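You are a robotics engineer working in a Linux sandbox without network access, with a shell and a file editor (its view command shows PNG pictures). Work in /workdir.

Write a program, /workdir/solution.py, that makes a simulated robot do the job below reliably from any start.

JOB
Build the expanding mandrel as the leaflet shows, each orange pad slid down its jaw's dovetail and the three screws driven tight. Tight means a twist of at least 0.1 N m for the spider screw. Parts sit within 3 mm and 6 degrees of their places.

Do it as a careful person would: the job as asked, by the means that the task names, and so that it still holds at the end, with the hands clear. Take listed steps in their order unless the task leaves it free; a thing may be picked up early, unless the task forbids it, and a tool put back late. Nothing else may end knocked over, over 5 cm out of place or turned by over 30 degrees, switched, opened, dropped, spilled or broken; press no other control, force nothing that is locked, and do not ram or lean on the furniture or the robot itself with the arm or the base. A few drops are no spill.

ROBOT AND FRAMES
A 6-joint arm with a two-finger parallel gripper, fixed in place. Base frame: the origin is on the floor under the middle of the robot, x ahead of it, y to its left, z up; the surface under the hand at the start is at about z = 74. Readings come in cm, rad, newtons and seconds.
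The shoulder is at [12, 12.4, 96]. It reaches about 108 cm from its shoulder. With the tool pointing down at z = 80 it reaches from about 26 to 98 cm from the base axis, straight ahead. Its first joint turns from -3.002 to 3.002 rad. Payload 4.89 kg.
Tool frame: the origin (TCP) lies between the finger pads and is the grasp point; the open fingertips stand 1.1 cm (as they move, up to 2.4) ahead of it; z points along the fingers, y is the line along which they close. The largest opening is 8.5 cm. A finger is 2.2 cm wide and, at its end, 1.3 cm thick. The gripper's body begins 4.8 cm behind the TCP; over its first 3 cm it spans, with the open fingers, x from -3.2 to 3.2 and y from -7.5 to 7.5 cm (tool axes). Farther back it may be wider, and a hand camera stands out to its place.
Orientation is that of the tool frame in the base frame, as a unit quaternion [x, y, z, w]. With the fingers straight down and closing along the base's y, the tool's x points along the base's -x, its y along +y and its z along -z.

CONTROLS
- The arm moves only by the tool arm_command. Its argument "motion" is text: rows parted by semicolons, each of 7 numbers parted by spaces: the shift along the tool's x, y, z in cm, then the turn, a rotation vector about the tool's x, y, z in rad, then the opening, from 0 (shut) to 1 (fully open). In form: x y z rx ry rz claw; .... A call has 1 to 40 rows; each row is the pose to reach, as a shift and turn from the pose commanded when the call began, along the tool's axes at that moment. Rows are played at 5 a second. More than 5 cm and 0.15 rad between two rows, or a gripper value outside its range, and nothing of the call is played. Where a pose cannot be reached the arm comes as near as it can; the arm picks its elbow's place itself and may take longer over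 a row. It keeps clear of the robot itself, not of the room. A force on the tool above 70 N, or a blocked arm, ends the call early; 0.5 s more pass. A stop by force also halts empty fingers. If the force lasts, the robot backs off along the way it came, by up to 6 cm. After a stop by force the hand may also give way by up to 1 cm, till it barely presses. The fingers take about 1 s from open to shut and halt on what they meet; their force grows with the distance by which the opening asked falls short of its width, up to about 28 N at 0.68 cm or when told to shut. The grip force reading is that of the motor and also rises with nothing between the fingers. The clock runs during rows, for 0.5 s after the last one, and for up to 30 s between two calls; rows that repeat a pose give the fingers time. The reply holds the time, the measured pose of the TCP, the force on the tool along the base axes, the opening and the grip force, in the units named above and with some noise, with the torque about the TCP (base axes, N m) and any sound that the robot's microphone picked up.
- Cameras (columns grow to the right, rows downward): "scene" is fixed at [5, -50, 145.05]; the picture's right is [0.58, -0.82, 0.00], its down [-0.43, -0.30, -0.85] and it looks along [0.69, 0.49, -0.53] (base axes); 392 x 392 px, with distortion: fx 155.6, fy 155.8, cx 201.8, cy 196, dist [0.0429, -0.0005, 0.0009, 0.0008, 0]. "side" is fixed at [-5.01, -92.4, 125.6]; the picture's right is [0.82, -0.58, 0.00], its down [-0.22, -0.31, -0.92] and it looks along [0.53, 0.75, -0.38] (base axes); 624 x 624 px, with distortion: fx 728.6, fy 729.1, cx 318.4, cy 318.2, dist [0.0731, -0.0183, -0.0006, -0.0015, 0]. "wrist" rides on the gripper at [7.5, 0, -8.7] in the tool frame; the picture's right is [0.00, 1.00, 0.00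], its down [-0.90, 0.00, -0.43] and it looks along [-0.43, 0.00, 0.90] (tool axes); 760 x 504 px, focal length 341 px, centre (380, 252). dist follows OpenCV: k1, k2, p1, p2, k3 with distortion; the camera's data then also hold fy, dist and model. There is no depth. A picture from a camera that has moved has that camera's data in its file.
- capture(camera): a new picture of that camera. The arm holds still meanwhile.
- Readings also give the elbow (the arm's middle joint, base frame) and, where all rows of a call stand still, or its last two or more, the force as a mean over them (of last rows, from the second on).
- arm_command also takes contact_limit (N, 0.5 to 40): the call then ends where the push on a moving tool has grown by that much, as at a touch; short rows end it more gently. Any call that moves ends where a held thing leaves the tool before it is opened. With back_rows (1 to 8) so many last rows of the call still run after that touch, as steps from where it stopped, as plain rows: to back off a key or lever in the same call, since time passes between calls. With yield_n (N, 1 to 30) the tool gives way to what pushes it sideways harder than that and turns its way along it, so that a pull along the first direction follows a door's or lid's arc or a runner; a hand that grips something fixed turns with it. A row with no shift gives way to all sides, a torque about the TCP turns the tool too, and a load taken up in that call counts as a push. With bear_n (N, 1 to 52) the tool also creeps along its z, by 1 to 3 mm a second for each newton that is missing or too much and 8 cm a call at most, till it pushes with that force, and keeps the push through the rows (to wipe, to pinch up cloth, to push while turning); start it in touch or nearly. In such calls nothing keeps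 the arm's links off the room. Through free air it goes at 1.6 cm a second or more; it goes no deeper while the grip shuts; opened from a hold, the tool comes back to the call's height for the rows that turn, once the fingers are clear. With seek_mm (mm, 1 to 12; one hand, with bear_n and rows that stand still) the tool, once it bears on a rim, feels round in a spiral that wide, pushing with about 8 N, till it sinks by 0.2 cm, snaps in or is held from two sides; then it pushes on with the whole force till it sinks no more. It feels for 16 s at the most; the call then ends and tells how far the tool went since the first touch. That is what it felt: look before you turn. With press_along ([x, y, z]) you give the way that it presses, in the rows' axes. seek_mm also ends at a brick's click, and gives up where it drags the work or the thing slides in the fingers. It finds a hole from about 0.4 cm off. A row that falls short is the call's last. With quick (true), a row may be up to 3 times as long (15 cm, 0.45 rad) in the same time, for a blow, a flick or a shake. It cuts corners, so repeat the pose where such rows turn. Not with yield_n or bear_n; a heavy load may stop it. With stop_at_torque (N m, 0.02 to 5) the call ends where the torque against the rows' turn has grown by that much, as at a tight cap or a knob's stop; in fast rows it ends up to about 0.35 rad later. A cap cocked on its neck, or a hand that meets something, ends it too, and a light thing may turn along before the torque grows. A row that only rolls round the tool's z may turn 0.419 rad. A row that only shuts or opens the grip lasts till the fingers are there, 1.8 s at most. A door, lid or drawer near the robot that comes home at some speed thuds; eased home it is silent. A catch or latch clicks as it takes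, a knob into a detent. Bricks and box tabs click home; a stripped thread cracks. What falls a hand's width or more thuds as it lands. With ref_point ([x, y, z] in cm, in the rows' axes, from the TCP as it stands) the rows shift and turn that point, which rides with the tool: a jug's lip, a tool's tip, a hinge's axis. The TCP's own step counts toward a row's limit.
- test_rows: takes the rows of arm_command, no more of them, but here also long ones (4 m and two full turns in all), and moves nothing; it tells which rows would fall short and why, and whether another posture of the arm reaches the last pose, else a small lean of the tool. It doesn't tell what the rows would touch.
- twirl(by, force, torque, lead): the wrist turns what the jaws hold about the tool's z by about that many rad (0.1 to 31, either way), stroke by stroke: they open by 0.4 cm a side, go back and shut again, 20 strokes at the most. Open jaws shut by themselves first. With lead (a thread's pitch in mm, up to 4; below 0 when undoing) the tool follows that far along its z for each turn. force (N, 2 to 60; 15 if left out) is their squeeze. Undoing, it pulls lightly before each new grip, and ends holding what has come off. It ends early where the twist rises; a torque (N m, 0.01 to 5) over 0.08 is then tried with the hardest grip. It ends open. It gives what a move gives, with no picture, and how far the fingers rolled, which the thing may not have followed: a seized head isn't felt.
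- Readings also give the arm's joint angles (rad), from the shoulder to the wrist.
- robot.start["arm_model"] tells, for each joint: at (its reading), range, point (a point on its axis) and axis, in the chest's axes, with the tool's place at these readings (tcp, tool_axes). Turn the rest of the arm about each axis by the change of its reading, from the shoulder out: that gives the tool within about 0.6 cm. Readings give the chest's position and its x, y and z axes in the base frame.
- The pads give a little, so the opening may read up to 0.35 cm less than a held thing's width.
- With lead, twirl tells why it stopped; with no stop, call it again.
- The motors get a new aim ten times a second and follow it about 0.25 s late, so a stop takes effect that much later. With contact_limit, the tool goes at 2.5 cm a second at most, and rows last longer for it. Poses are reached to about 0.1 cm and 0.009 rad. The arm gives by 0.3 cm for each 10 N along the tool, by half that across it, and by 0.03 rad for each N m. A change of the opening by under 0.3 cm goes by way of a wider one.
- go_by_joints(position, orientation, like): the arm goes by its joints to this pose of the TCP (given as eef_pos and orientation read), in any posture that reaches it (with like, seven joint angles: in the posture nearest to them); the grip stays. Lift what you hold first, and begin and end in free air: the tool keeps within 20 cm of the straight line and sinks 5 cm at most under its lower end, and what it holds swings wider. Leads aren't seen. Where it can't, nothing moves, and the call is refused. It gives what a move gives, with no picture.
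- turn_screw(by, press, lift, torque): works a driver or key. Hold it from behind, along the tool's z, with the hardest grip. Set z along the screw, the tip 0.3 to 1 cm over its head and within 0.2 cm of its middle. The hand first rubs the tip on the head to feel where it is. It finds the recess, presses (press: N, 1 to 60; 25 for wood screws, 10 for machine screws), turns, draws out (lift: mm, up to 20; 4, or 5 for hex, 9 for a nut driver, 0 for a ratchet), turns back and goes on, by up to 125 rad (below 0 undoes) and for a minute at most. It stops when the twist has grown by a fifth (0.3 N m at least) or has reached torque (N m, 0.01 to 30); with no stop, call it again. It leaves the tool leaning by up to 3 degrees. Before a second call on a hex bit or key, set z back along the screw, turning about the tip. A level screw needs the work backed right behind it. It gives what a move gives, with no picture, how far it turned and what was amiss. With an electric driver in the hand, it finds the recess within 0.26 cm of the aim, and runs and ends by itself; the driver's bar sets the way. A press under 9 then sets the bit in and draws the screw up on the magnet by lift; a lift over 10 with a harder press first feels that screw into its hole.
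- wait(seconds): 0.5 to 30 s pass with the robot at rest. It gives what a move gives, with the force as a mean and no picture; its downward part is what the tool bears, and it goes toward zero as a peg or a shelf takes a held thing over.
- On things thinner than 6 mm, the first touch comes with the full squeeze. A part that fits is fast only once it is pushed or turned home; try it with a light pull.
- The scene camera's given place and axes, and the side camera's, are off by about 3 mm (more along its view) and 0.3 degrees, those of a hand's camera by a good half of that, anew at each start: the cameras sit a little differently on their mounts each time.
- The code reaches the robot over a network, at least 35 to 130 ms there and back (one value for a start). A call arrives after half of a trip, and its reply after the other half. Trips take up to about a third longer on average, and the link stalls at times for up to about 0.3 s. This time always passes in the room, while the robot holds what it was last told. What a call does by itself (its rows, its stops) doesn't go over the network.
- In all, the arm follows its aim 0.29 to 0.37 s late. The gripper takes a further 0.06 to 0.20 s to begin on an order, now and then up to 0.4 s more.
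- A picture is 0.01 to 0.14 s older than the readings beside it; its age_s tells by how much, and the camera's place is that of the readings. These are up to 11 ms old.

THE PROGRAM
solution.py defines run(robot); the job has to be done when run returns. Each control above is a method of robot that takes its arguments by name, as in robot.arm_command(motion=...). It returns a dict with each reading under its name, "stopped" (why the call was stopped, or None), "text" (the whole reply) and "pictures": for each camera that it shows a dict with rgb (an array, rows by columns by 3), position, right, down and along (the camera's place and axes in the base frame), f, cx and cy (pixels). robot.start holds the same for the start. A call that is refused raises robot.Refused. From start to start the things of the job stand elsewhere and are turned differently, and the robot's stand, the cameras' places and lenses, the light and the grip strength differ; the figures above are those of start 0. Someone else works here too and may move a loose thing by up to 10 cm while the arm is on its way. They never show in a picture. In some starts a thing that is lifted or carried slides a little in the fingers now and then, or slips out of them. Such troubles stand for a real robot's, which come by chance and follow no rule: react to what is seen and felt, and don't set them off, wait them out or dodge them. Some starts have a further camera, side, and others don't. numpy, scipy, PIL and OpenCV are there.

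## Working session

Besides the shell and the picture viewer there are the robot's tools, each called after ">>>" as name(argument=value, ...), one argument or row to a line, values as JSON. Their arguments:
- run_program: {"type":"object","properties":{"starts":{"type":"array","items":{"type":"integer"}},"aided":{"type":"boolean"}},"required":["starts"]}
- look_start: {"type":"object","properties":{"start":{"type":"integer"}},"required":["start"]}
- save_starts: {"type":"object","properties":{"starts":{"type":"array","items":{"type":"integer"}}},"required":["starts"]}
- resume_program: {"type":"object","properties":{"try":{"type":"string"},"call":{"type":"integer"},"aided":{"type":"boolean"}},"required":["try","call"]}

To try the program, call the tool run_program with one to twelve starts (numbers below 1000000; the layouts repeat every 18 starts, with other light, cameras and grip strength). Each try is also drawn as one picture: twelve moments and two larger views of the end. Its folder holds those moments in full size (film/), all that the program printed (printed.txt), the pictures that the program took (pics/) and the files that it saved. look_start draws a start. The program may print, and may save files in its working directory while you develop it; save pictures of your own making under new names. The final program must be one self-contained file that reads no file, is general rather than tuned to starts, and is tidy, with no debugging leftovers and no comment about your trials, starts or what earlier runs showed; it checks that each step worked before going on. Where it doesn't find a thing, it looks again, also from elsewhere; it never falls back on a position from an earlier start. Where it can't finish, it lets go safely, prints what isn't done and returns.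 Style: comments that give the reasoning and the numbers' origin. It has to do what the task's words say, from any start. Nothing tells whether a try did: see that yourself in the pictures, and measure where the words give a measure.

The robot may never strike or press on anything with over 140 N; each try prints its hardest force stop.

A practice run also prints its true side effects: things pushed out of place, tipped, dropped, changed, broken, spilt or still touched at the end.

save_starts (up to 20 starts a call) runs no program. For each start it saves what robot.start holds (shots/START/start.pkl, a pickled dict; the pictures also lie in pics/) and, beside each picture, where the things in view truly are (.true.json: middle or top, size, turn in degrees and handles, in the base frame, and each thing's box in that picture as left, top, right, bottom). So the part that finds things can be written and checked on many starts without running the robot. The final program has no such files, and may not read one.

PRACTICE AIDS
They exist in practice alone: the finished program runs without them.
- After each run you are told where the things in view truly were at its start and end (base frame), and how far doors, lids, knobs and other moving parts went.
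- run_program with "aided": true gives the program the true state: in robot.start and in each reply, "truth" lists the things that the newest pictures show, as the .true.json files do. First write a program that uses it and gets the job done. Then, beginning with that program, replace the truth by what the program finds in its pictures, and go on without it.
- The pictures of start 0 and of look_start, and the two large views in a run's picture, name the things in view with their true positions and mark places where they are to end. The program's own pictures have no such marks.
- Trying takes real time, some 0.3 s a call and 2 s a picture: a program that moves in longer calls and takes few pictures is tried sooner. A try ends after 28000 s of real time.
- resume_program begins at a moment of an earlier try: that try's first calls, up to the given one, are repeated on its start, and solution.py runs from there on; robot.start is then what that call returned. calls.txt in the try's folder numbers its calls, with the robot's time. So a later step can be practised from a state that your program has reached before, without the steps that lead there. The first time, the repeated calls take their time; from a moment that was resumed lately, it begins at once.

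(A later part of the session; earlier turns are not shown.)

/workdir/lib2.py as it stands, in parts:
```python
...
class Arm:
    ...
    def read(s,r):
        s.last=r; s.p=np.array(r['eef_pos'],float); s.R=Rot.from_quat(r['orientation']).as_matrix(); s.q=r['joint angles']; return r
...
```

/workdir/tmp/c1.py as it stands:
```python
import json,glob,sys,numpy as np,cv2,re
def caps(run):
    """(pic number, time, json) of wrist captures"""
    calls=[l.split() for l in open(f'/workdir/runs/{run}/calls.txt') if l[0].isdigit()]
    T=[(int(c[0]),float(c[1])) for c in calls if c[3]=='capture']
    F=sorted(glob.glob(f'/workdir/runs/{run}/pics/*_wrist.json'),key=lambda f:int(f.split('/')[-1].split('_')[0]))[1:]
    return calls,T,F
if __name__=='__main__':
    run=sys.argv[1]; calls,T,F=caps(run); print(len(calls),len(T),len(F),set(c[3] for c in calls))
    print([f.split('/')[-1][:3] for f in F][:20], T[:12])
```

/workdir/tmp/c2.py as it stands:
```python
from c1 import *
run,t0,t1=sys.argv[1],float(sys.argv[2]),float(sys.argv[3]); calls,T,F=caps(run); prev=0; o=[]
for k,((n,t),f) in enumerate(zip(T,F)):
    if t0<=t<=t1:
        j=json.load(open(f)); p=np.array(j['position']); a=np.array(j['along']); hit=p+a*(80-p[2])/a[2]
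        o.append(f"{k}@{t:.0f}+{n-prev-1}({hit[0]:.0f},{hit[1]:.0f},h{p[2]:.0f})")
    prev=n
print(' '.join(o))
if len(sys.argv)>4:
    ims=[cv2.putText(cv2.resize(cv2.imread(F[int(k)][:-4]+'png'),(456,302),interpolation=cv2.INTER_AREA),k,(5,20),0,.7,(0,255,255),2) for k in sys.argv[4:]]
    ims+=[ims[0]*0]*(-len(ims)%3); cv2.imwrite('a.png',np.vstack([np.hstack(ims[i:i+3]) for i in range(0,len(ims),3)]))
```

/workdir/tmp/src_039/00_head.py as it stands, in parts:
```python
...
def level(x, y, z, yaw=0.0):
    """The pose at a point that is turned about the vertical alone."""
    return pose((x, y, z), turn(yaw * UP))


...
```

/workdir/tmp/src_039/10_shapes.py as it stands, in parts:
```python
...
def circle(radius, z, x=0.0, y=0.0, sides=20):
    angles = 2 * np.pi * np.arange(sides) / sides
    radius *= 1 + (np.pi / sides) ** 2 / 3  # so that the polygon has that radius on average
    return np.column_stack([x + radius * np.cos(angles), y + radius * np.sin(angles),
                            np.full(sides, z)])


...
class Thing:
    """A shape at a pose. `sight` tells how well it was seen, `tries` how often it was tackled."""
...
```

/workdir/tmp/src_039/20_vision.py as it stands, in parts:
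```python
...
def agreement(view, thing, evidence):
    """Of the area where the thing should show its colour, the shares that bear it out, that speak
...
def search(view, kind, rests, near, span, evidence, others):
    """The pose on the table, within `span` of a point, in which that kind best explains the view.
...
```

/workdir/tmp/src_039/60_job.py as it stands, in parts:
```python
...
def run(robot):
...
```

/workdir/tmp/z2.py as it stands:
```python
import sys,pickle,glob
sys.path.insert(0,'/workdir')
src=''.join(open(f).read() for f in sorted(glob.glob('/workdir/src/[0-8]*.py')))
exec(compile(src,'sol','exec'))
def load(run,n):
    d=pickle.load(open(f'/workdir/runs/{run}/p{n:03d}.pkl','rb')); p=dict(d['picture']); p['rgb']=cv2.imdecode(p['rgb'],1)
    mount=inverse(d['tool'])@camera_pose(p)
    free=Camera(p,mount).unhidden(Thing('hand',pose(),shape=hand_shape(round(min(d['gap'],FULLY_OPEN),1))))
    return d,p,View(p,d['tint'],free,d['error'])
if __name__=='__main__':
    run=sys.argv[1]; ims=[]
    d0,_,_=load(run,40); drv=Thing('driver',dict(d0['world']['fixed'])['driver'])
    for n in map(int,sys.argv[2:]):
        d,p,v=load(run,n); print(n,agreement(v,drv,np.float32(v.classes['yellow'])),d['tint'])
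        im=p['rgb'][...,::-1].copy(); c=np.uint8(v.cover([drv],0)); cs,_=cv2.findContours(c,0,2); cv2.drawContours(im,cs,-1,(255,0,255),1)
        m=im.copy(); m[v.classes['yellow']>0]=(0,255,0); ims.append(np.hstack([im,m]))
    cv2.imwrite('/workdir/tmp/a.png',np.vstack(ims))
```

```bash
cd /workdir && grep -n "class Room" -A125 src/*.py | cut -d- -f3- | cut -c1-110; sed -n 1,50p src/30_world.py | head -5; grep -n "class World" -A75 src/30_world.py | cut -d- -f2-
```

```text
src/50_plan.py:76:class Room:
    """Tells how much room the hand, what it holds and the arm have among things and a floor."""

    def __init__(self, arm, things, floor=TABLE):
        self.arm, self.things, self.floor = arm, things, floor
        self.points = [apply(thing.pose, thing.shape.skeleton) for thing in things]
        self.low = np.array([points.min(0) for points in self.points]).reshape(-1, 3)
        self.high = np.array([points.max(0) for points in self.points]).reshape(-1, 3)

    def _near(self, points, reach):
        """Pairs of a thing's number and those of the points that come within reach of its box."""
        close = ((points.min(0) < self.high + reach) & (points.max(0) > self.low - reach)).all(1)
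        for k in np.flatnonzero(close):
            near = ((points < self.high[k] + reach) & (points > self.low[k] - reach)).all(1)
            yield k, points[near]

    def _depth(self, k, points):
        thing = self.things[k]
        return thing.shape.clearance(apply(inverse(thing.pose), points)).min(initial=np.inf)

    def clearance(self, tool, opening, held=None, enough=1.5):
        """The least gap, up to `enough`; below zero if something is hit or out of reach."""
        posture = self.arm.posture(tool)
        if posture is None:
            return -1.0
        links, girth = posture[1], 6.0  # the joints' housings have a radius of up to 5.5 cm
        depths = [self._depth(k, near) for k, near in self._near(links, girth + enough)]
        least = min(enough, min([links[:, 2].min() - TABLE] + depths) - girth)
        hand = hand_shape(round(min(opening, FULLY_OPEN), 1))
        least = min(least, over_floor(tool, hand, self.floor))
        for frame, shape in [(tool, hand)] + ([(tool @ held.pose, held.shape)] if held else []):
            points = apply(frame, shape.skeleton)
            if shape is not hand:
                least = min(least, points[:, 2].min() - self.floor)
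            for k, near in self._near(points, enough):
                if least < 0:
                    break
                local = apply(inverse(frame), self.points[k])
                local = local[((local > shape.corners.min(0) - least)
                               & (local < shape.corners.max(0) + least)).all(1)]
                least = min(least, self._depth(k, near), shape.clearance(local).min(initial=np.inf))
        return least

    def way_down(self, tool, opening, least):
        """The hand's clearance on the last 6 cm straight down to a pose, given up under `least`."""
        room = 1.0
        for height in np.arange(0, 6.1, 1.0):
            room = min(room, self.clearance(shifted(tool, height * UP), opening, None, room))
            if room < least:
                break
        return room

    def hover(self, tool, opening, held=None):
        """The lowest pose straight over this one that has ample room, or else the roomiest."""
        best, most = tool, -1.0
        for height in np.arange(1.5, 20, 0.75):
            above = shifted(tool, height * UP)
            room = self.clearance(above, opening, held)
            if room > most + 0.1:
                best, most = above, room
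            if most > 1.3 or self.arm.posture(above) is None:
                break
        return best

    def _is_free(self, corners, opening, held, margin):
        for start, goal in zip(corners, corners[1:]):
            poses = self.arm.sweep(start, goal, 1.5)
            postures = [self.arm.posture(frame) for frame in poses]
            if any(posture is None for posture in postures) or abs(
                    np.diff([posture[0] for posture in postures], axis=0)).max(initial=0) > 0.35:
                return False
            if any(self.clearance(frame, opening, held, margin) < margin for frame in poses):
                return False
        return True

    def _raised(self, tool, height, inward, upright):
        """The pose at a travel height, drawn in toward the robot as far as the reach demands."""
        bearing, radius, z, yaw, pitch = self.arm.stance(tool)
        for closer in np.arange(inward, 50, 2.0):
            raised = self.arm.tool_at(bearing, max(radius - closer, 38), max(z, height), yaw,
                                      0 if upright else pitch)
            if self.arm.posture(raised) is not None:
                return raised
        return tool

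    def _over(self, start, goal, is_free):
        """Up, across and down, as low as may be so that a slip does little harm."""
        for inward, height in product((0, 15), TABLE + np.r_[9:20:1.5, 21:46:3]):
            corners = [start, self._raised(start, height, 0, False)]
            if inward:
                corners += [self._raised(frame, height, inward, True) for frame in (start, goal)]
            corners += [self._raised(goal, height, 0, False), goal]
            if is_free(corners):
                return corners
        return None

    def _way_out(self, tool, is_free):
        """Out of a tight spot toward the robot, by a best-first search in small steps."""
        origin, steps = self.arm.stance(tool), np.array([0.04, 3, 3, 0.3, 0.15])
        moves = np.vstack([np.eye(5, dtype=int), -np.eye(5, dtype=int)])
        queue, tried = [(0.0, 0, (0,) * 5, [tool])], set()
        while queue and len(tried) < 600:
            _, _, node, corners = heapq.heappop(queue)
            if node in tried:
                continue
            tried.add(node)
            if is_free(corners[-2:]):
                if origin[1] + steps[1] * node[1] < 58:  # from here on the arm has ample reach
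                    return corners
                for order, new in enumerate(node + moves, len(moves) * len(tried)):
                    path = corners + [self.arm.tool_at(*(origin + steps * new))]
                    heapq.heappush(queue, (new[1] + 0.3 * abs(new).sum(), order, tuple(new), path))
        return None

    def route(self, start, goal, opening, held=None):
        """The corners of a free path; None if there is none."""
        def is_free(path):
            return self._is_free(path, opening, held, margin)

        ends = min(self.clearance(frame, opening, held) for frame in (start, goal))
        margin = np.clip(ends - 0.2, 0.1, 1.2)
        corners = self._over(start, goal, is_free)
        if corners is None:
            margin = min(margin, 0.6)
            back = self._way_out(goal, is_free)
            out = back and self._way_out(start, is_free)
# ---------------------------------------------------------------------------------------------
# What is known of the bench
# ---------------------------------------------------------------------------------------------

PARTS = {'spring': 1, 'jaw': 6, 'pad': 6, 'cone': 1, 'spider': 1, 'screw': 3}  # in leaflet order
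68:class World:
    """The bench top, the fixed things on it, the parts that are fitted and those still loose."""

    def __init__(self):
        self.fixed, self.fitted, self.loose = {}, [], []
        self.bare = np.zeros(CELLS.shape[:2], bool)  # cells that were seen to be bench top
        self.inset = np.zeros(CELLS.shape[:2], np.float32)  # a cell's distance from the edge
        self.sight = np.zeros(CELLS.shape[:2])  # the best px to the cm at which a cell was seen

    def things(self, but=()):
        return [t for t in (*self.fixed.values(), *self.fitted, *self.loose) if t not in but]

    def missing(self):
        known = [thing.kind for thing in self.things() if thing.tries < DOUBTFUL]
        return [kind for kind, count in {**PARTS, 'driver': 1}.items() if known.count(kind) < count]

    def add(self, thing):
        if thing.kind == 'driver' and not thing.rest:
            self.fixed['driver'] = thing
        else:
            self.loose.append(thing)

    def remove(self, thing):
        self.loose = [other for other in self.loose if other is not thing]
        self.fixed = {name: other for name, other in self.fixed.items() if other is not thing}

    def doubt(self, point, radius):
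        """Count the bench round a point as not yet seen."""
        self.sight[cell_distances(point) < radius] = 0

    def room_left(self, but=()):
        """Each cell's distance from the nearest thing."""
        free = np.ones(self.bare.shape, np.uint8)
        for thing in self.things(but):
            for corners in thing.shape.solids:
                cells = np.round(apply(thing.pose, corners)[:, :2] - CELLS[0, 0, :2])
                cv2.fillConvexPoly(free, cv2.convexHull(np.int32(cells)), 0)
        return cv2.distanceTransform(free, cv2.DIST_L2, 3)

    def map_bench(self, view):
        self.bare |= view.sample(view.classes['table'], view.project(CELLS)) > 0.9
        cells = np.argwhere(largest_patch(opened(self.bare, 3)))[:, ::-1]
        top = np.zeros(self.bare.shape, np.uint8)
        if len(cells):
            cv2.fillConvexPoly(top, cv2.convexHull(np.int32(cells)), 1)
        self.inset = cv2.distanceTransform(top, cv2.DIST_L2, 3)

    def evidence(self, view, colour, but=()):
        """For each pixel: 1 where it has that colour, -1 on bare bench, and -0.01 on anything else;
        but 0 off the bench and where a known thing may account for that colour."""
        on_bench = on_map(self.inset, view.on_plane(view.pixel_grid(4), TABLE)) > 1
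        on_bench = cv2.resize(np.uint8(on_bench), view.free.shape[::-1]) > 0
        # Any thing may glint grey; the leaflet and the driver have many colours.
        alike = [thing for thing in self.things(but) if colour in ('grey', thing.shape.colour)
                 or thing.kind in ('leaflet', 'driver')]
        values = np.select([view.classes[colour], view.classes['table']], [1, -1], -0.01)
        return np.float32(values * (view.free & on_bench & ~view.cover(alike, 0.25)))

    def may_lean(self, kind, point):
        """Whether this is a screw so near a lug that it may have tipped onto it."""
        lugs = [apply(self.fixed[name].pose, (0, side * y, 0)) for side in (-1, 1)
                for name, y in (('base', 11.3), ('holder', 6.5)) if name in self.fixed]
        return kind == 'screw' and any(np.linalg.norm((lug - point)[:2]) < 3.3 for lug in lugs)

    def match(self, view, kind, near, span, evidence, but=()):
        """A thing of that kind near a point and its merit, if the view bears one out."""
        by_lug = self.may_lean(kind, near)
        rests = SHAPES[kind].rests + [LEANING] * by_lug
        thing, support = search(view, kind, rests, near, span, evidence, self.things(but))
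        if thing is None:
            return None, 0.0
        if kind == 'driver':
            turn_driver([view], thing, 4)
        share, against, masked, spill = agreement(view, thing, evidence)
        share += 0.25 * masked * by_lug  # against the lug, only its edges can speak for it
        thing.sight = view.scale(thing.middle) * share * min(1.0, support + 0.3)
```

```bash
cd /workdir/tmp && cat > z3.py <<'E'
from c1 import *
calls,T,F=caps('039_start1028')
for k in (82,):
    j=json.load(open(F[k])); 
    for i,p in enumerate([(60.37,28.74,83.3),(72.09,31.86,83.3),(63.52,40.45,83.3)]):
        d=np.array(p)-j['position']; z=d@j['along']; print(k,i,j['cx']+j['f']*(d@j['right'])/z, j['cy']+j['f']*(d@j['down'])/z)
E
python3 z3.py; cd ..; awk '$2>1200' runs/040_start1028/calls.txt | awk '{printf "%s:%.1f(%.0f) ", $1, $2-p, $2; p=$2; if($4=="capture") print "CAP"}'; echo; grep -n "TOUCH =" src/*.py; awk '$2>1483 && $2<1880' runs/039_start1028/calls.txt | awk '{printf "%.1f ", $2-p; p=$2; if($4=="capture") print "CAP"}'
```

```text
82 0 738.0571330771231 -140.98406013978712
82 1 566.7584273455733 53.718570953047305
82 2 714.1173298322003 54.64705507832045
577:1200.1(1200) 578:3.2(1203) 579:1.1(1204) 580:2.0(1206) 581:1.6(1208) 582:2.1(1210) 583:0.1(1210) CAP
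584:3.3(1214) 585:1.5(1215) 586:4.8(1220) 587:2.2(1222) 588:3.2(1225) 589:3.7(1229) 590:1.5(1230) 591:2.2(1233) 592:1.3(1234) 593:1.4(1235) 594:1.5(1237) 595:1.4(1238) 596:4.1(1242) 597:5.8(1248) 598:1.6(1250) 599:1.6(1251) 600:1.6(1253) 601:1.3(1254) 602:1.6(1256) 603:3.9(1260) 604:1.3(1261) 605:1.4(1262) 606:1.5(1264) 607:1.4(1265) 608:1.4(1267) 609:4.0(1271) 610:5.9(1277) 611:1.8(1278) 612:1.6(1280) 613:1.5(1282) 614:1.6(1283) 615:1.6(1285) 616:3.4(1288) 617:1.3(1289) 618:1.4(1291) 619:1.6(1292) 620:1.1(1294) 621:1.4(1295) 622:3.9(1299) 623:5.6(1304) 624:1.6(1306) 625:2.9(1309) 626:1.5(1310) 627:1.6(1312) 628:2.0(1314) 629:2.5(1316) 630:8.8(1325) 631:2.2(1328) 632:1.1(1329) 633:2.2(1331) 634:2.8(1334) 635:1.7(1335) 636:0.1(1335) CAP
637:2.6(1338) 638:1.6(1340) 
src/40_arm.py:7:TOUCH = 3.0  # a push that is well over the sensor's noise and doesn't shift a part in the fingers
1484.7 1.6 4.8 2.1 3.2 2.0 1.6 2.2 1.3 1.4 1.3 1.4 5.6 1.5 2.1 1.5 1.6 2.0 1.3 1.4 2.6 8.7 2.0 1.1 1.8 2.8 1.8 0.1 CAP
2.2 1.6 4.7 2.0 3.2 2.0 1.6 1.7 1.6 1.4 1.3 5.4 1.6 2.0 1.6 1.6 1.5 1.7 1.3 1.4 1.4 1.3 2.6 8.8 1.9 1.1 2.0 2.8 1.8 0.1 CAP
2.2 1.5 1.6 4.6 2.1 3.2 2.1 1.5 1.6 1.5 1.4 1.4 5.0 1.6 2.1 1.6 1.5 2.0 1.3 1.4 1.4 1.3 2.6 8.8 1.8 1.1 2.0 2.8 1.8 0.1 CAP
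2.2 1.5 4.8 2.1 3.2 2.1 1.5 1.6 1.5 1.4 1.4 1.3 1.3 5.4 1.6 2.0 1.6 1.6 1.5 1.6 1.3 1.4 1.4 1.3 2.6 8.7 1.8 1.2 3.0 3.0 1.8 0.1 CAP
2.1 1.6 4.8 1.4 1.3 2.2 3.2 2.0 1.6 1.5 1.8 1.3 1.4 1.4 1.3 4.7 1.6 2.0 1.6 1.6 1.5 1.6 1.3 1.4 1.4 1.4 2.6 8.7 2.0 1.1 1.8 2.8 1.9 0.1 CAP
2.2 1.6 1.5 4.4 2.1 3.2 2.1 1.5 1.8 1.5 1.4 1.3 4.8 1.5 2.1 1.6 1.7 1.6 1.5 1.4 1.3 1.4 1.3 2.6 8.8 1.7 1.1 1.8 2.8 1.7 0.1 CAP
```

```bash
cd /workdir/tmp && awk '$2>1160' ../runs/039_start1031/calls.txt | awk '{printf "%.1f ", $2-p; p=$2; if($4=="capture") printf "CAP(%.0f)\n", $2}' | tr '\n' ' '; python3 c2.py 039_start1031 1160 3000 83 84 85 86 95 96 103 106 113 116 118 119
```

```text
1160.1 1.6 1.9 0.0 CAP(1164) 4.4 0.1 CAP(1168) 4.3 0.1 CAP(1172) 5.8 3.8 0.1 CAP(1182) 4.9 0.0 CAP(1187) 3.0 0.1 CAP(1190) 3.1 0.0 CAP(1193) 5.4 4.5 0.1 CAP(1203) 3.0 0.1 CAP(1206) 3.1 0.1 CAP(1210) 11.7 0.1 CAP(1221) 4.3 0.0 CAP(1226) 5.8 3.8 0.1 CAP(1235) 32.4 1.5 1.8 4.6 1.7 2.4 2.3 3.0 7.8 4.8 1.6 4.3 1.4 1.4 1.9 3.3 5.1 5.0 1.5 2.0 1.6 1.4 1.3 1.4 1.1 4.8 3.5 1.2 8.2 3.5 1.4 1.6 2.0 1.5 4.8 4.6 8.1 4.0 1.4 1.6 2.2 1.5 4.8 4.6 8.2 3.9 5.2 5.0 1.5 1.8 1.4 1.3 1.4 1.3 2.6 8.8 1.7 1.2 1.9 2.7 3.6 0.0 CAP(1451) 3.4 0.1 CAP(1454) 3.0 0.1 CAP(1457) 3.0 0.0 CAP(1460) 5.7 4.6 0.0 CAP(1471) 3.1 0.0 CAP(1474) 3.1 0.1 CAP(1477) 12.1 0.0 CAP(1489) 4.3 0.1 CAP(1494) 5.5 3.8 0.0 CAP(1503) 25.6 1.5 1.6 2.0 1.7 2.0 1.6 8.5 5.2 1.5 4.2 2.0 3.2 5.1 5.0 1.6 2.0 1.5 1.2 1.2 1.3 1.4 4.8 4.5 8.8 4.0 1.4 1.5 2.0 1.5 1.4 1.4 1.4 1.3 4.8 4.6 8.8 3.9 1.4 1.6 2.0 1.5 1.4 1.4 1.3 1.2 4.8 4.5 2.4 3.9 5.2 5.0 1.6 1.5 1.6 1.6 1.3 1.2 2.1 1.2 1.5 2.4 8.8 2.0 1.1 1.8 2.8 3.6 0.0 CAP(1714) 3.4 0.1 CAP(1717) 3.0 0.1 CAP(1720) 3.1 0.0 CAP(1723) 5.3 4.6 0.1 CAP(1733) 2.9 0.1 CAP(1736) 3.1 0.0 CAP(1739) 12.5 0.1 CAP(1752) 3.9 0.1 CAP(1756) 4.3 0.1 CAP(1760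) 23.4 1.6 1.3 2.0 1.4 1.3 1.4 1.3 2.0 1.6 2.5 3.8 3.5 1.2 1.7 2.0 2.3 0.1 CAP(1815) 5.6 0.0 CAP(1820) 1.8 1.5 3.2 2.2 2.6 2.4 1.6 1.6 1.6 3.2 1.2 1.8 1.5 1.9 0.1 CAP(1848) 8.1 5.2 1.6 4.4 2.1 3.2 3.6 1.6 1.6 1.5 1.4 1.2 1.3 1.4 3.4 1.4 1.4 1.5 1.4 1.4 1.3 1.4 3.7 1.4 1.5 1.6 3.6 1.4 1.5 1.6 3.6 1.3 1.6 1.6 1.3 1.4 1.4 1.4 3.1 1.4 1.3 1.8 1.4 1.3 1.4 1.4 3.3 1.3 1.6 1.6 1.3 1.2 1.4 1.3 3.8 5.8 1.6 1.6 1.6 1.6 1.6 1.3 1.4 1.3 1.4 3.9 1.4 1.3 1.6 1.4 1.3 3.9 1.6 1.5 1.6 1.4 1.3 3.7 1.3 1.6 1.8 1.3 1.4 3.6 1.4 1.5 1.6 1.4 1.3 1.4 1.4 3.6 1.4 1.3 1.6 1.4 1.1 1.4 1.4 3.9 6.0 1.8 1.8 1.6 1.6 1.7 1.4 1.4 1.3 1.4 3.4 1.4 1.3 1.6 1.3 1.4 3.8 1.3 1.6 1.6 3.7 5.7 1.8 2.9 1.5 1.6 1.6 1.5 1.2 1.4 1.3 1.4 2.6 8.8 1.7 1.2 2.7 2.7 3.7 0.1 CAP(2131) 2.5 1.6 83@1164+15(67,36,h104) 84@1168+1(72,32,h104) 85@1172+1(67,27,h104) 86@1182+2(63,32,h104) 87@1187+1(56,29,h97) 88@1190+1(62,28,h97) 89@1193+1(67,32,h97) 90@1203+2(65,38,h97) 91@1206+1(59,40,h97) 92@1210+1(55,35,h97) 93@1221+1(72,30,h104) 94@1226+1(66,28,h104) 95@1235+2(64,34,h104) 96@1451+61(97,19,h114) 97@1454+1(56,29,h97) 98@1457+1(62,28,h97) 99@1460+1(66,32,h97) 100@1471+2(65,38,h97) 101@1474+1(59,39,h97) 102@1477+1(54,35,h97) 103@1489+1(72,31,h103) 104@1494+1(66,28,h104) 105@1503+2(64,34,h104) 106@1714+68(97,19,h114) 107@1717+1(56,29,h97) 108@1720+1(62,28,h97) 109@1723+1(67,32,h97) 110@1733+2(65,38,h97) 111@1736+1(59,40,h97) 112@1739+1(55,35,h97) 113@1752+1(72,30,h103) 114@1756+1(69,36,h103) 115@1760+1(63,34,h103) 116@1815+17(76,23,h96) 117@1820+1(78,22,h91) 118@1848+14(63,33,h104) 119@2131+139(97,19,h114)
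```

View /workdir/tmp/a.png

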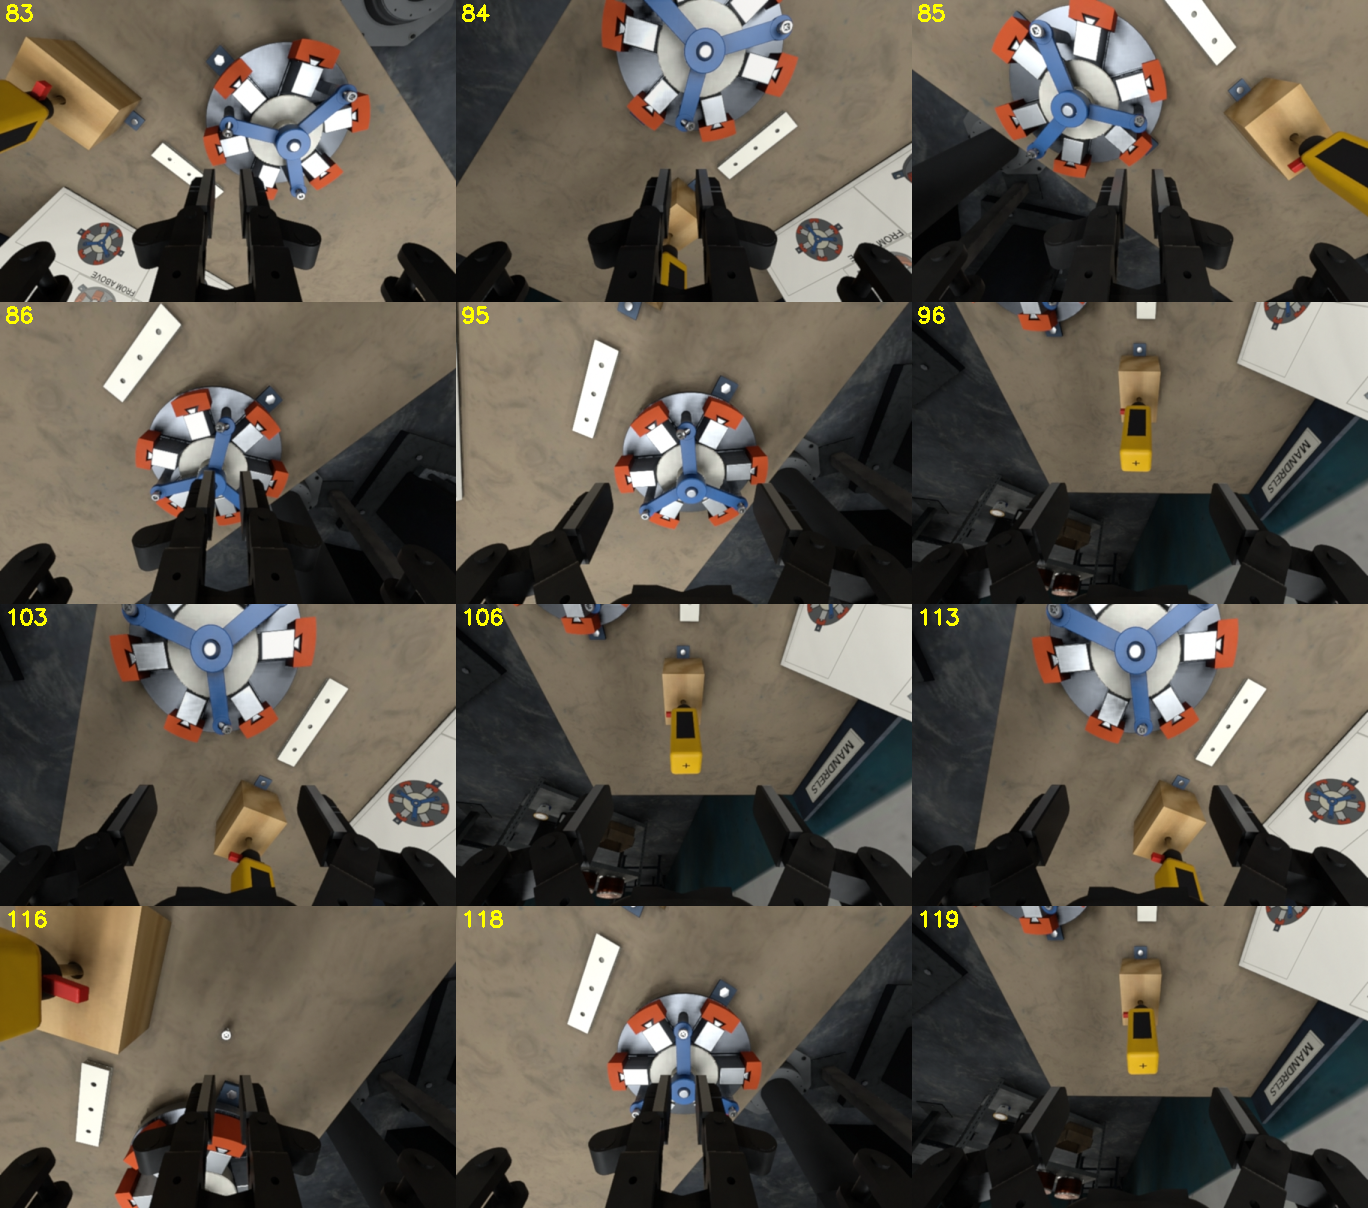

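```bash
cd /workdir && grep -n "'screw': Shape" -B1 -A8 src/10_shapes.py; grep -n "^POST\|^EYE\|POST_RADIUS *=\|POST, " src/00_head.py src/10_shapes.py | head; cat > tmp/z4.py <<'E'
from c1 import *
def sheet(run,k,posts):
    calls,T,F=caps(run); j=json.load(open(F[k])); im=cv2.imread(F[k][:-4]+'png'); out=[]
    def pr(p):
        d=np.array(p)-j['position']; z=d@j['along']; return np.array([j['cx']+j['f']*(d@j['right'])/z, j['cy']+j['f']*(d@j['down'])/z])
    for p in posts:
        c=pr((*p,83.2)); S=8; x0,y0=int(c[0])-21,int(c[1])-21
        big=np.pad(im,((300,300),(300,300),(0,0)))[y0+300:y0+342,x0+300:x0+342]
        t=cv2.resize(big,None,fx=S,fy=S,interpolation=cv2.INTER_CUBIC)
        for z,col in ((83.08,(255,255,255)),(83.45,(0,255,0)),(84.05,(0,0,255))):
            q=(pr((*p,z))-(x0,y0))*S; cv2.circle(t,tuple(map(int,q)),4,col,-1)
        out.append(cv2.putText(t,f'{run[:3]} {k}',(5,22),0,.7,(0,255,255),2))
    return np.hstack(out)
P=[(72.15,31.87),(63.6,40.45)]
rows=[np.hstack([sheet('039_start1028',82,P),sheet('039_start1028',83,P)]),np.hstack([sheet('039_start1028',91,P),sheet('039_start1028',92,P)])]
n=len(caps('040_start1028')[2])-1
rows.append(np.hstack([sheet('040_start1028',n,P),sheet('039_start1028',81,P[:1]),sheet('039_start1028',78,P[:1])]))
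cv2.imwrite('a.png',np.vstack(rows))
E
cd tmp && python3 z4.py
```

```text
177-        marks=[circle(0.76, 1.8)], colour='blue', spin=2 * np.pi / 3),
178:    'screw': Shape([np.vstack([cylinder(0.53, 1.4, 1.7), circle(0.42, 1.8)]),
179-                    cylinder(0.28, 0, 1.4)], spin=0, downs=(-UP, (1, 0, -0.2))),
180-}
181-
182-FULLY_OPEN = 8.5
183-GAPS = (0, 1.1, 2.4, 3.4, 4.2, 6, 7.3, FULLY_OPEN)
184-
185-
186-def tip_depth(gap):
src/10_shapes.py:120:PLATE, RIM, POST, SPINDLE = 2.6, 3.27, 8.48, 10.7
src/10_shapes.py:121:PLATE_RADIUS, POST_RADIUS = 9.97, 7.0
src/10_shapes.py:125:EYE = 0.6  # thickness of the spider's arms
src/10_shapes.py:152:        [_PLATE] + around(cylinder(0.67, PLATE, POST, POST_RADIUS), 3),
src/10_shapes.py:153:        marks=around(circle(0.38, POST, POST_RADIUS), 3) + [circle(0.46, SPINDLE)],
```

View /workdir/tmp/a.png

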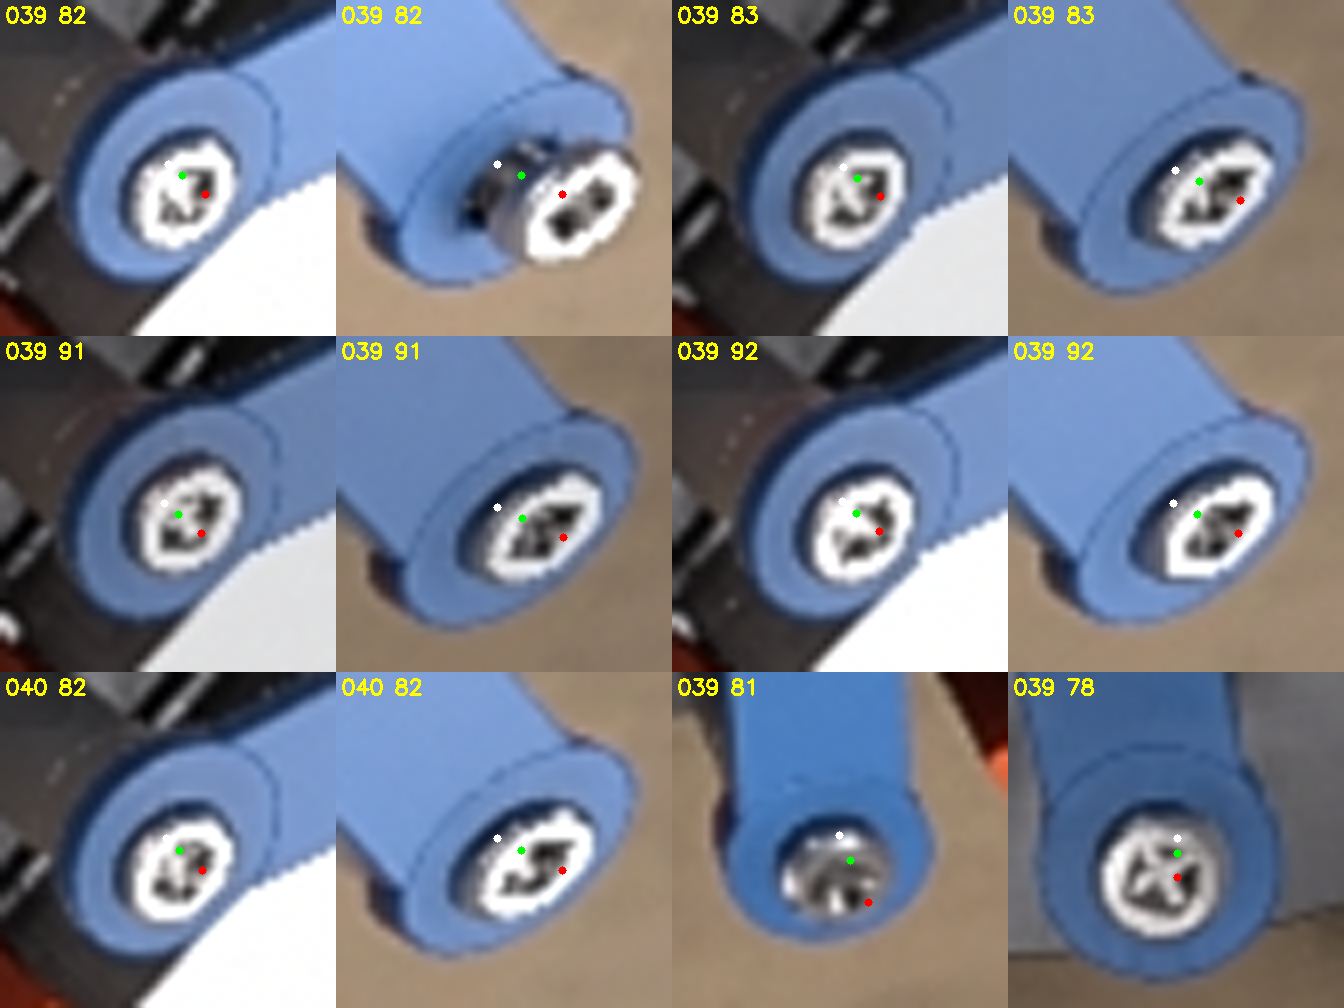

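```bash
cd /workdir; python3 - <<'E'
import glob,re,collections
c=collections.Counter(); odd=[]
for f in sorted(glob.glob('runs/0[234]*/log.txt')):
    L=open(f).read().split('\n')
    for i,l in enumerate(L):
        m=re.search(r'< insert \[.* 82\.3\d* *\] = (\S+)',l)
        if m:
            v=m.group(1); c[v if v=='None' else round(float(v),1)]+=1
            if v!='None' and float(v)<-0.2: odd.append((f,i,l))
print(sorted(c.items(),key=lambda x:str(x[0])))
for o in odd: print(o)
E
awk '$2>1070 && $2<1184' runs/039_start1028/calls.txt | awk '{printf "%s:%.1f ", $1,$2-p; p=$2; if($4=="capture") print "CAP"}'
```

```text
515:1072.6 516:0.1 CAP
517:1.8 518:3.4 519:1.3 520:1.4 521:1.4 522:1.5 523:2.2 524:2.6 525:2.6 526:1.6 527:1.5 528:1.6 529:3.0 530:1.2 531:2.3 532:1.6 533:2.2 534:0.1 CAP
535:2.8 536:0.2 CAP
537:2.5 538:0.1 CAP
539:1.8 540:2.0 541:3.2 542:1.9 543:2.7 544:2.6 545:1.5 546:1.6 547:1.9 548:1.3 549:1.4 550:1.3 551:1.4 552:3.5 553:1.1 554:1.8 555:1.6 556:2.0 557:0.1 CAP
558:3.3 559:0.1 CAP
560:3.8 561:0.2 CAP
562:1.7 563:3.4 564:2.0 565:2.5 566:5.0 567:1.6 568:1.3 569:1.6 570:3.2 571:1.2 572:1.7 573:1.6 574:2.0 575:0.1 CAPTraceback (most recent call last):
  File "<stdin>", line 8, in <module>
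ValueError: could not convert string to float: 'True'
```

```bash
cd /workdir && grep -B9 -A5 "< insert \[.* 82\.3" runs/040_start1028/log.txt | cut -c1-200; ls notes* 2>/dev/null; grep -n "def fit(" -A48 src/20_vision.py
```

```text
 1091    pic 74 [52.02 45.66 86.7 ] [2.6 0. ]
 1091    see 0.4s
 1091   < examine <screw [51.35 46.37 74.  ] y5.7 r0 s14> = True
 1091   plan <screw [51.35 46.37 74.  ] y5.7 r0 s14> Plan(screw cost0.0 open2.4 pitch0.0) 0.9s
 1094     pic 75 [51.33 46.27 82.08] [ 2.62 -0.  ]
 1094     fit is_in_place <screw [51.44 46.38 74.  ] y-9.7 r0 s0> moved [0.09 0.01 0.  ] 15.5deg sup 0.52
 1094    < is_in_place <screw [51.35 46.37 74.  ] y5.7 r0 s14> = True
 1102   < take Plan(screw cost0.0 open2.4 pitch0.0) = True
 1121    stop [63.71 40.37 86.13] goal [63.6  40.39 85.69] [0.0, 0.4, -0.4] gap 1.04 stopped in row 15: the 
 1121   < insert [63.52 40.45 82.3 ] = 0.04
 1128     pic 76 [64.38 39.82 95.13] [2.52 0.  ]
 1128     fit confirm <screw [63.52 40.43 82.3 ] y-12.6 r0 s0> moved [-0.01 -0.02  0.  ] 12.6deg sup 0.71
 1128    < confirm <screw [63.52 40.43 82.3 ] y-12.6 r0 s0> = True
 1128   < accept <screw [63.52 40.43 82.3 ] y-12.6 r0 s0> True = True
 1128  < try_part = None
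--
 1131    pic 77 [75.34 14.95 86.7 ] [2.52 0.  ]
 1131    see 0.3s
 1131   < examine <screw [74.7  15.63 74.  ] y4.8 r0 s14> = True
 1131   plan <screw [74.7  15.63 74.  ] y4.8 r0 s14> Plan(screw cost0.0 open2.4 pitch0.0) 0.7s
 1134     pic 78 [74.83 15.53 82.22] [ 2.62 -0.  ]
 1134     fit is_in_place <screw [74.72 15.6  74.  ] y9.1 r0 s0> moved [ 0.02 -0.03  0.  ] 4.2deg sup 0.67
 1134    < is_in_place <screw [74.7  15.63 74.  ] y4.8 r0 s14> = True
 1147   < take Plan(screw cost0.0 open2.4 pitch0.0) = True
 1164    stop [72.08 31.94 86.01] goal [72.06 31.87 85.58] [0.6, -0.5, -0.1] gap 1.02 stopped in row 14: the 
 1164   < insert [72.09 31.86 82.3 ] = 0.03
 1171     pic 79 [72.77 31.58 94.98] [ 2.8 -0. ]
 1171     fit confirm <screw [72.07 31.86 82.3 ] y4.9 r0 s0> moved [-0.02 -0.    0.  ] 10.0deg sup 0.85
 1171    < confirm <screw [72.07 31.86 82.3 ] y4.9 r0 s0> = True
 1171   < accept <screw [72.07 31.86 82.3 ] y4.9 r0 s0> True = True
 1171  < try_part = None
--
 1175    pic 80 [67.38 68.16 86.21] [2.79 0.35]
 1175    see 0.3s
 1175   < examine <screw [70.21 67.32 74.  ] y16.8 r0 s13> = True
 1175   plan <screw [70.21 67.32 74.  ] y16.8 r0 s13> Plan(screw cost0.2 open2.4 pitch0.1) 0.9s
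 1179     pic 81 [69.95 67.25 82.06] [3.14 0.09]
 1179     fit is_in_place <screw [70.33 67.23 74.  ] y-6.3 r0 s0> moved [ 0.13 -0.09  0.  ] 23.1deg sup 0.50
 1179    < is_in_place <screw [70.21 67.32 74.  ] y16.8 r0 s13> = True
 1186   < take Plan(screw cost0.2 open2.4 pitch0.1) = True
 1203    stop [60.26 28.8  85.88] goal [60.19 28.79 85.45] [2.1, 0.6, -1.5] gap 1.03 stopped in row 13: the 
 1203   < insert [60.37 28.74 82.3 ] = 0.03
 1210     pic 82 [61.11 28.56 95.22] [ 2.85 -0.  ]
 1210     fit confirm <screw [60.35 28.73 82.3 ] y6.2 r0 s0> moved [-0.02 -0.01  0.  ] 6.3deg sup 0.85
 1210    < confirm <screw [60.35 28.73 82.3 ] y6.2 r0 s0> = True
 1210   < accept <screw [60.35 28.73 82.3 ] y6.2 r0 s0> True = True
 1210  < try_part = None
202:def fit(views, thing, reach, others=(), freedom=ON_TABLE):
203-    """Move the thing, by about `reach` cm at most, onto the edges that the pictures show.
204-
205-    Returns the share of its edges that are then borne out.
206-    """
207-    wide = max(2.0, reach * max(view.scale(thing.middle) for view in views))
208-    for px in (wide, max(2.0, wide * 0.6), max(1.5, wide * 0.3), 1.5):
209-        miss, weight, rates, _, worth = all_equations(views, thing, px, others)
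210-        if len(miss) < 8:
211-            return 0.0
212-        step = robust_solve(rates @ freedom, miss, weight, px, np.full(freedom.shape[1], 20.0))
213-        thing.pose = moved(thing, freedom @ step)
214-    return (weight * (abs(miss - rates @ freedom @ step) < 1)).sum() / worth.sum()
215-
216-
217-def calibrate(views, base, others, error):
218-    """The camera's mounting error, with the base's pose, from views of it from several sides."""
219-    # The mount is good to about 2 mm and 0.2 degrees; an edge to about 1 px.
220-    stiffness = np.r_[np.ones(3), np.full(3, 1 / 0.2 ** 2), np.full(3, 1 / 0.0035 ** 2)]
221-    for px in (7, 5, 3, 2, 1.5, 1.5):
222-        miss, weight, rates, camera, _ = all_equations(views, base, px, others)
223-        step = robust_solve(np.hstack([rates @ ON_TABLE, camera]), miss, weight, px, stiffness,
224-                            np.r_[np.zeros(3), error])
225-        base.pose, error = moved(base, ON_TABLE @ step[:3]), error + step[3:]
226-        for view in views:
227-            view.correct(error)
228-    return error
229-
230-
231-def plane_grid(middle, half, count):
232-    """A square of points on the level through `middle`; rows run along y, columns along x."""
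233-    steps = np.linspace(-half, half, count)
234-    return middle + steps[None, :, None] * EX + steps[:, None, None] * EY
235-
236-
237-def footprint(view, thing, grid):
238-    """Where on the grid the thing appears at all, and where it is sure to show its colour."""
239-    rays = grid.reshape(-1, 3) - view.position
240-    plane = thing.cast(view.position, rays)[1].reshape(grid.shape[:2])
241-    return plane >= 0, thing.shows_colour(plane), plane
242-
243-
244-def agreement(view, thing, evidence):
245-    """Of the area where the thing should show its colour, the shares that bear it out, that speak
246-    against it and that can't tell (evidence 1, -1 and 0); and that colour's share round about."""
247-    grid = plane_grid(thing.middle, thing.shape.radius * 1.3 + 0.3, 44)
248-    whole, sure, _ = footprint(view, thing, grid)
249-    seen = view.sample(evidence, view.project(grid), cv2.INTER_NEAREST)
250-    inner, outer = (cv2.dilate(whole.astype(np.uint8), np.ones((n, n))) > 0 for n in (3, 7))
```

```bash
cd /workdir && python3 - <<'E'
import glob,re,collections
c=collections.Counter(); odd=[]
for f in sorted(glob.glob('runs/0[234]*/log.txt')):
    L=open(f).read().split('\n')
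    for i,l in enumerate(L):
        m=re.search(r'< insert \[.* 82\.3\d* *\] = (None|[-\d.]+)',l)
        if m:
            v=m.group(1); c[v if v=='None' else round(float(v),1)]+=1
            if v!='None' and float(v)<-0.14: odd.append((f,i,L))
print(sorted(c.items(),key=lambda x:str(x[0])))
for f,i,L in odd:
    print(f); print('\n'.join(l[:150] for l in L[i-2:i+4]))
    post=[l[:110] for l in L[i:] if re.search('drive|recess|drove',l)]
    print('   ...', len(post), 'driver lines')
E
```

```text
[(-0.1, 11), (-0.2, 1), (-0.3, 1), (0.0, 130), (0.1, 69), (0.2, 20), (0.3, 2), (0.4, 1), ('None', 2)]
runs/022_start1/log.txt
 1042    < has_slid = True
 1052    stop [58.47 25.62 86.12] goal [58.46 25.77 86.  ] [-0.6, -1.8, -2.4] gap 1.04 stopped in row 16: the 
 1052   < insert [58.61 25.6  82.3 ] = -0.28
 1059    pic 103 [59.1  24.79 95.15] [2.29 0.  ]
 1059    fit confirm <screw [58.61 25.58 82.3 ] y28.6 r0 s0> moved [-0.01 -0.02  0.  ] 1.3deg sup 0.87
 1059   < confirm <screw [58.61 25.58 82.3 ] y28.6 r0 s0> = True
   ... 17 driver lines
runs/032_start108/log.txt
 1042   < take Plan(screw cost0.0 open2.4 pitch0.0) = True
 1060    stop [52.32 -9.35 85.77] goal [52.35 -9.23 85.59] [0.6, -0.9, 0.8] gap 1.03 stopped in row 15: the 
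 1060   < insert [52.41 -9.21 82.3 ] = -0.22
 1066    pic 72 [53.07 -8.97 95.09] [-2.74  0.01]
 1066    fit confirm <screw [52.37 -9.31 82.3 ] y-26.2 r0 s0> moved [-0.05 -0.1   0.  ] 11.2deg sup 0.64
 1066   < confirm <screw [52.37 -9.31 82.3 ] y-26.2 r0 s0> = True
   ... 15 driver lines
```

```bash
cd /workdir && grep -H "passed its limit" runs/03[0-9]*/log.txt | cut -c1-190 | head; sed -n '/    def route/,/^def /p' src/50_plan.py | head -24
cat > tmp/z5.py <<'E'
exec(open('/workdir/tmp/z2.py').read().split("if __name__")[0])
import re,os
rows=[]
for f in sorted(glob.glob('/workdir/runs/0[34]*/log.txt')):
    L=open(f).read().split('\n'); run=f.split('/')[-2]
    m=[re.search(r'<driver \[ *(\S+) +(\S+) +(\S+) *\] y(\S+)',l) for l in L if 'fixtures' in l]
    if not m: continue
    x,y,z,yaw=map(float,m[0].groups()); drv=Thing('driver',level(x,y,z,np.radians(yaw)))
    for i,l in enumerate(L):
        if '> check_block' in l:
            j=next((k for k in range(i,len(L)) if '< check_block' in L[k]),None)
            if j is None: continue
            ns=[int(s.split()[2]) for s in L[i:j] if ' pic ' in s]
            if not all(os.path.exists(f'/workdir/runs/{run}/p{n:03d}.pkl') for n in ns): continue
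            sh=[]
            for n in ns:
                d,p,v=load(run,n); sh.append(round(float(agreement(v,drv,np.float32(v.classes['yellow']))[0]),2))
            print(run,ns,sh,flush=True)
E
python3 tmp/z5.py
```

```text
runs/033_start138/log.txt: 2050   drove [ 50.42   8.83 103.  ] [0.9, 0.2, 0.0] [0.01, -0.11, 0.04] stopped in row 13: the force on the tool passed its limit at 70 N (the readings are from af
runs/033_start138/log.txt: 2054   drove [ 50.48   8.83 102.92] [0.4, 0.7, -1.8] [-0.01, -0.14, 0.01] stopped in row 17: the force on the tool passed its limit at 70 N (the readings are from 
runs/033_start138/log.txt: 2212   drove [ 53.59  20.3  102.91] [0.5, 0.5, -1.7] [0.05, -0.04, -0.01] stopped in row 21: the force on the tool passed its limit at 70 N (the readings are from 
runs/033_start138/log.txt: 2218   drove [ 53.69  20.21 102.89] [0.2, -0.4, -2.5] [-0.03, -0.01, 0.03] stopped in row 24: the force on the tool passed its limit at 70 N (the readings are from
runs/033_start138/log.txt: 2458   drove [ 50.58   8.94 102.92] [0.8, 0.2, -1.9] [-0.05, -0.16, 0.02] stopped in row 8: the force on the tool passed its limit at 70 N (the readings are from a
runs/033_start138/log.txt: 2460   drove [ 50.67   8.97 102.92] [0.3, -0.8, -1.8] [-0.03, -0.06, -0.01] stopped in row 8: the force on the tool passed its limit at 70 N (the readings are from
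runs/033_start138/log.txt: 2542   drove [ 50.81   8.97 102.92] [-0.5, -1.4, -0.7] [0.01, 0.26, -0.03] stopped in row 16: the force on the tool passed its limit at 70 N (the readings are from
runs/033_start138/log.txt: 2548   drove [ 50.75   8.9  102.87] [0.0, -0.2, -4.7] [-0.08, 0.01, -0.02] stopped in row 28: the force on the tool passed its limit at 70 N (the readings are from
runs/033_start139/log.txt: 1216    stop [12.86 69.92 86.13] goal [12.9  70.03 85.58] [0.7, 0.3, 0.2] gap 1.12 stopped in row 10: the force on the tool passed its limit at 70 N (the readings 
runs/033_start140/log.txt: 1269   drove [ 29.66  62.6  102.35] [-0.9, -0.4, -0.8] [-0.05, -0.03, 0.0] stopped in row 28: the force on the tool passed its limit at 70 N (the readings are from
    def route(self, start, goal, opening, held=None):
        """The corners of a free path; None if there is none."""
        def is_free(path):
            return self._is_free(path, opening, held, margin)

        ends = min(self.clearance(frame, opening, held) for frame in (start, goal))
        margin = np.clip(ends - 0.2, 0.1, 1.2)
        corners = self._over(start, goal, is_free)
        if corners is None:
            margin = min(margin, 0.6)
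            back = self._way_out(goal, is_free)
            out = back and self._way_out(start, is_free)
            across = out and self._over(out[-1], back[-1], is_free)
            if not across:
                return None
            corners, rest = [start], out + across + back[::-1]
            while rest:  # cut out the corners that aren't needed
                k = next((k for k in range(min(len(rest) - 1, 8), 0, -1)
                          if is_free([corners[-1], rest[k]])), 0)
                corners, rest = corners + [rest[k]], rest[k + 1:]
        return [b for a, b in zip(corners, corners[1:]) if abs(a - b).max() > 0.02] or [goal]


def plan_move(arm, things, thing, choices, exact, least=0.03):
035_start221 [105] [0.95]
035_start223 [122] [0.77]
035_start225 [162] [0.73]
035_start230 [122] [0.95]
035_start230 [123] [0.92]
035_start234 [121] [0.85]
037_start240 [41] [0.86]
037_start240 [68] [0.75]
037_start241 [71] [0.9]
037_start243 [59] [0.86]
037_start245 [81] [0.89]
038_start252 [136] [0.89]
038_start252 [228] [0.91]
038_start252 [229] [0.9]
038_start252 [230] [0.82]
038_start252 [231] [0.95]
038_start252 [232] [0.9]
038_start252 [233] [0.96]
038_start252 [234] [0.98]
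038_start254 [182] [0.79]
038_start256 [107] [0.94]
038_start259 [84] [0.75]
038_start259 [112] [0.77]
038_start259 [134] [0.91]
038_start261 [88] [0.93]
038_start261 [98] [0.72]
038_start261 [108] [0.71]
038_start261 [118] [0.71]
038_start261 [154, 155] [0.7, 0.91]
038_start261 [258] [0.9]
038_start262 [100] [0.92]
038_start265 [94] [0.75]
038_start267 [101] [0.82]
038_start268 [100] [0.87]
040_start1028 [83] [0.89]
040_start1031 [82] [0.96]
040_start1038 [83] [0.83]
040_start1039 [82] [0.97]
040_start1040 [107] [0.97]
040_start1040 [112] [0.9]
040_start1040 [119] [0.96]
040_start1040 [120] [0.95]
040_start1041 [87, 88, 89] [0.59, 0.57, 0.56]
040_start1042 [78] [0.76]
040_start1043 [103] [0.75]
040_start1043 [104] [0.97]
```

```bash
cd /workdir && ls tmp/*.py | tr '\n' ' '; grep -l "resume\|RESUME" tmp/*.py tmp/*/*.py 2>/dev/null | head; ls runs | awk -F_ '{print $1"_"substr($2,1,5)}' | sort | uniq -c | tr '\n' ' '; ls runs | grep -v "_start[0-9]*$" | head
```

```text
tmp/c1.py tmp/c2.py tmp/c3.py tmp/c4.py tmp/c5.py tmp/c6.py tmp/c7.py tmp/e1.py tmp/e10.py tmp/e13.py tmp/e14.py tmp/e15.py tmp/e16.py tmp/e17.py tmp/e18.py tmp/e19.py tmp/e2.py tmp/e20.py tmp/e21.py tmp/e3.py tmp/e4.py tmp/e5.py tmp/e6.py tmp/e7.py tmp/e8.py tmp/e9.py tmp/ed.py tmp/inject.py tmp/inject2.py tmp/inject3.py tmp/inject5.py tmp/inject6.py tmp/loc.py tmp/m1.py tmp/m2.py tmp/m2b.py tmp/m2c.py tmp/m3.py tmp/m4.py tmp/m5.py tmp/m6.py tmp/m7.py tmp/m8.py tmp/meas.py tmp/mkres.py tmp/slips.py tmp/solution_039.py tmp/t1.py tmp/t10.py tmp/t11.py tmp/t12.py tmp/t13.py tmp/t14.py tmp/t15.py tmp/t16.py tmp/t17.py tmp/t18.py tmp/t19.py tmp/t2.py tmp/t20.py tmp/t21.py tmp/t22.py tmp/t23.py tmp/t24.py tmp/t25.py tmp/t26.py tmp/t27.py tmp/t28.py tmp/t29.py tmp/t3.py tmp/t30.py tmp/t31.py tmp/t32.py tmp/t33.py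 tmp/t34.py tmp/t4.py tmp/t40.py tmp/t41.py tmp/t42.py tmp/t43.py tmp/t44.py tmp/t45.py tmp/t46.py tmp/t47.py tmp/t48.py tmp/t49.py tmp/t5.py tmp/t50.py tmp/t51.py tmp/t52.py tmp/t53.py tmp/t54.py tmp/t55.py tmp/t56.py tmp/t57.py tmp/t58.py tmp/t59.py tmp/t6.py tmp/t60.py tmp/t61.py tmp/t62.py tmp/t63.py tmp/t64.py tmp/t65.py tmp/t66.py tmp/t67.py tmp/t68.py tmp/t69.py tmp/t7.py tmp/t70.py tmp/t71.py tmp/t72.py tmp/t73.py tmp/t74.py tmp/t75.py tmp/t76.py tmp/t77.py tmp/t78.py tmp/t79.py tmp/t8.py tmp/t80.py tmp/t81.py tmp/t82.py tmp/t83.py tmp/t84.py tmp/t85.py tmp/t86.py tmp/t87.py tmp/t88.py tmp/t89.py tmp/t9.py tmp/truth.py tmp/u.py tmp/v1.py tmp/v2.py tmp/v3.py tmp/x1.py tmp/x31.py tmp/z1.py tmp/z2.py tmp/z3.py tmp/z4.py tmp/z5.py tmp/mkres.py
      1 002_start       1 003_start       1 004_start      12 005_start       1 006_start       1 007_start       1 008_start       1 009_start       1 010_start       1 011_start       4 012_start       1 013_start       1 014_start       1 015_start       1 016_start       1 017_start       1 018_start       1 019_start       1 020_start       6 021_start      10 022_start       9 023_start       9 024_start      10 025_start       1 026_start       3 027_start       8 028_start       8 030_start      11 031_start      10 032_start      12 033_start      12 034_start       9 035_start      12 036_start       4 037_start      12 038_start      12 039_start       8 040_start 
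```

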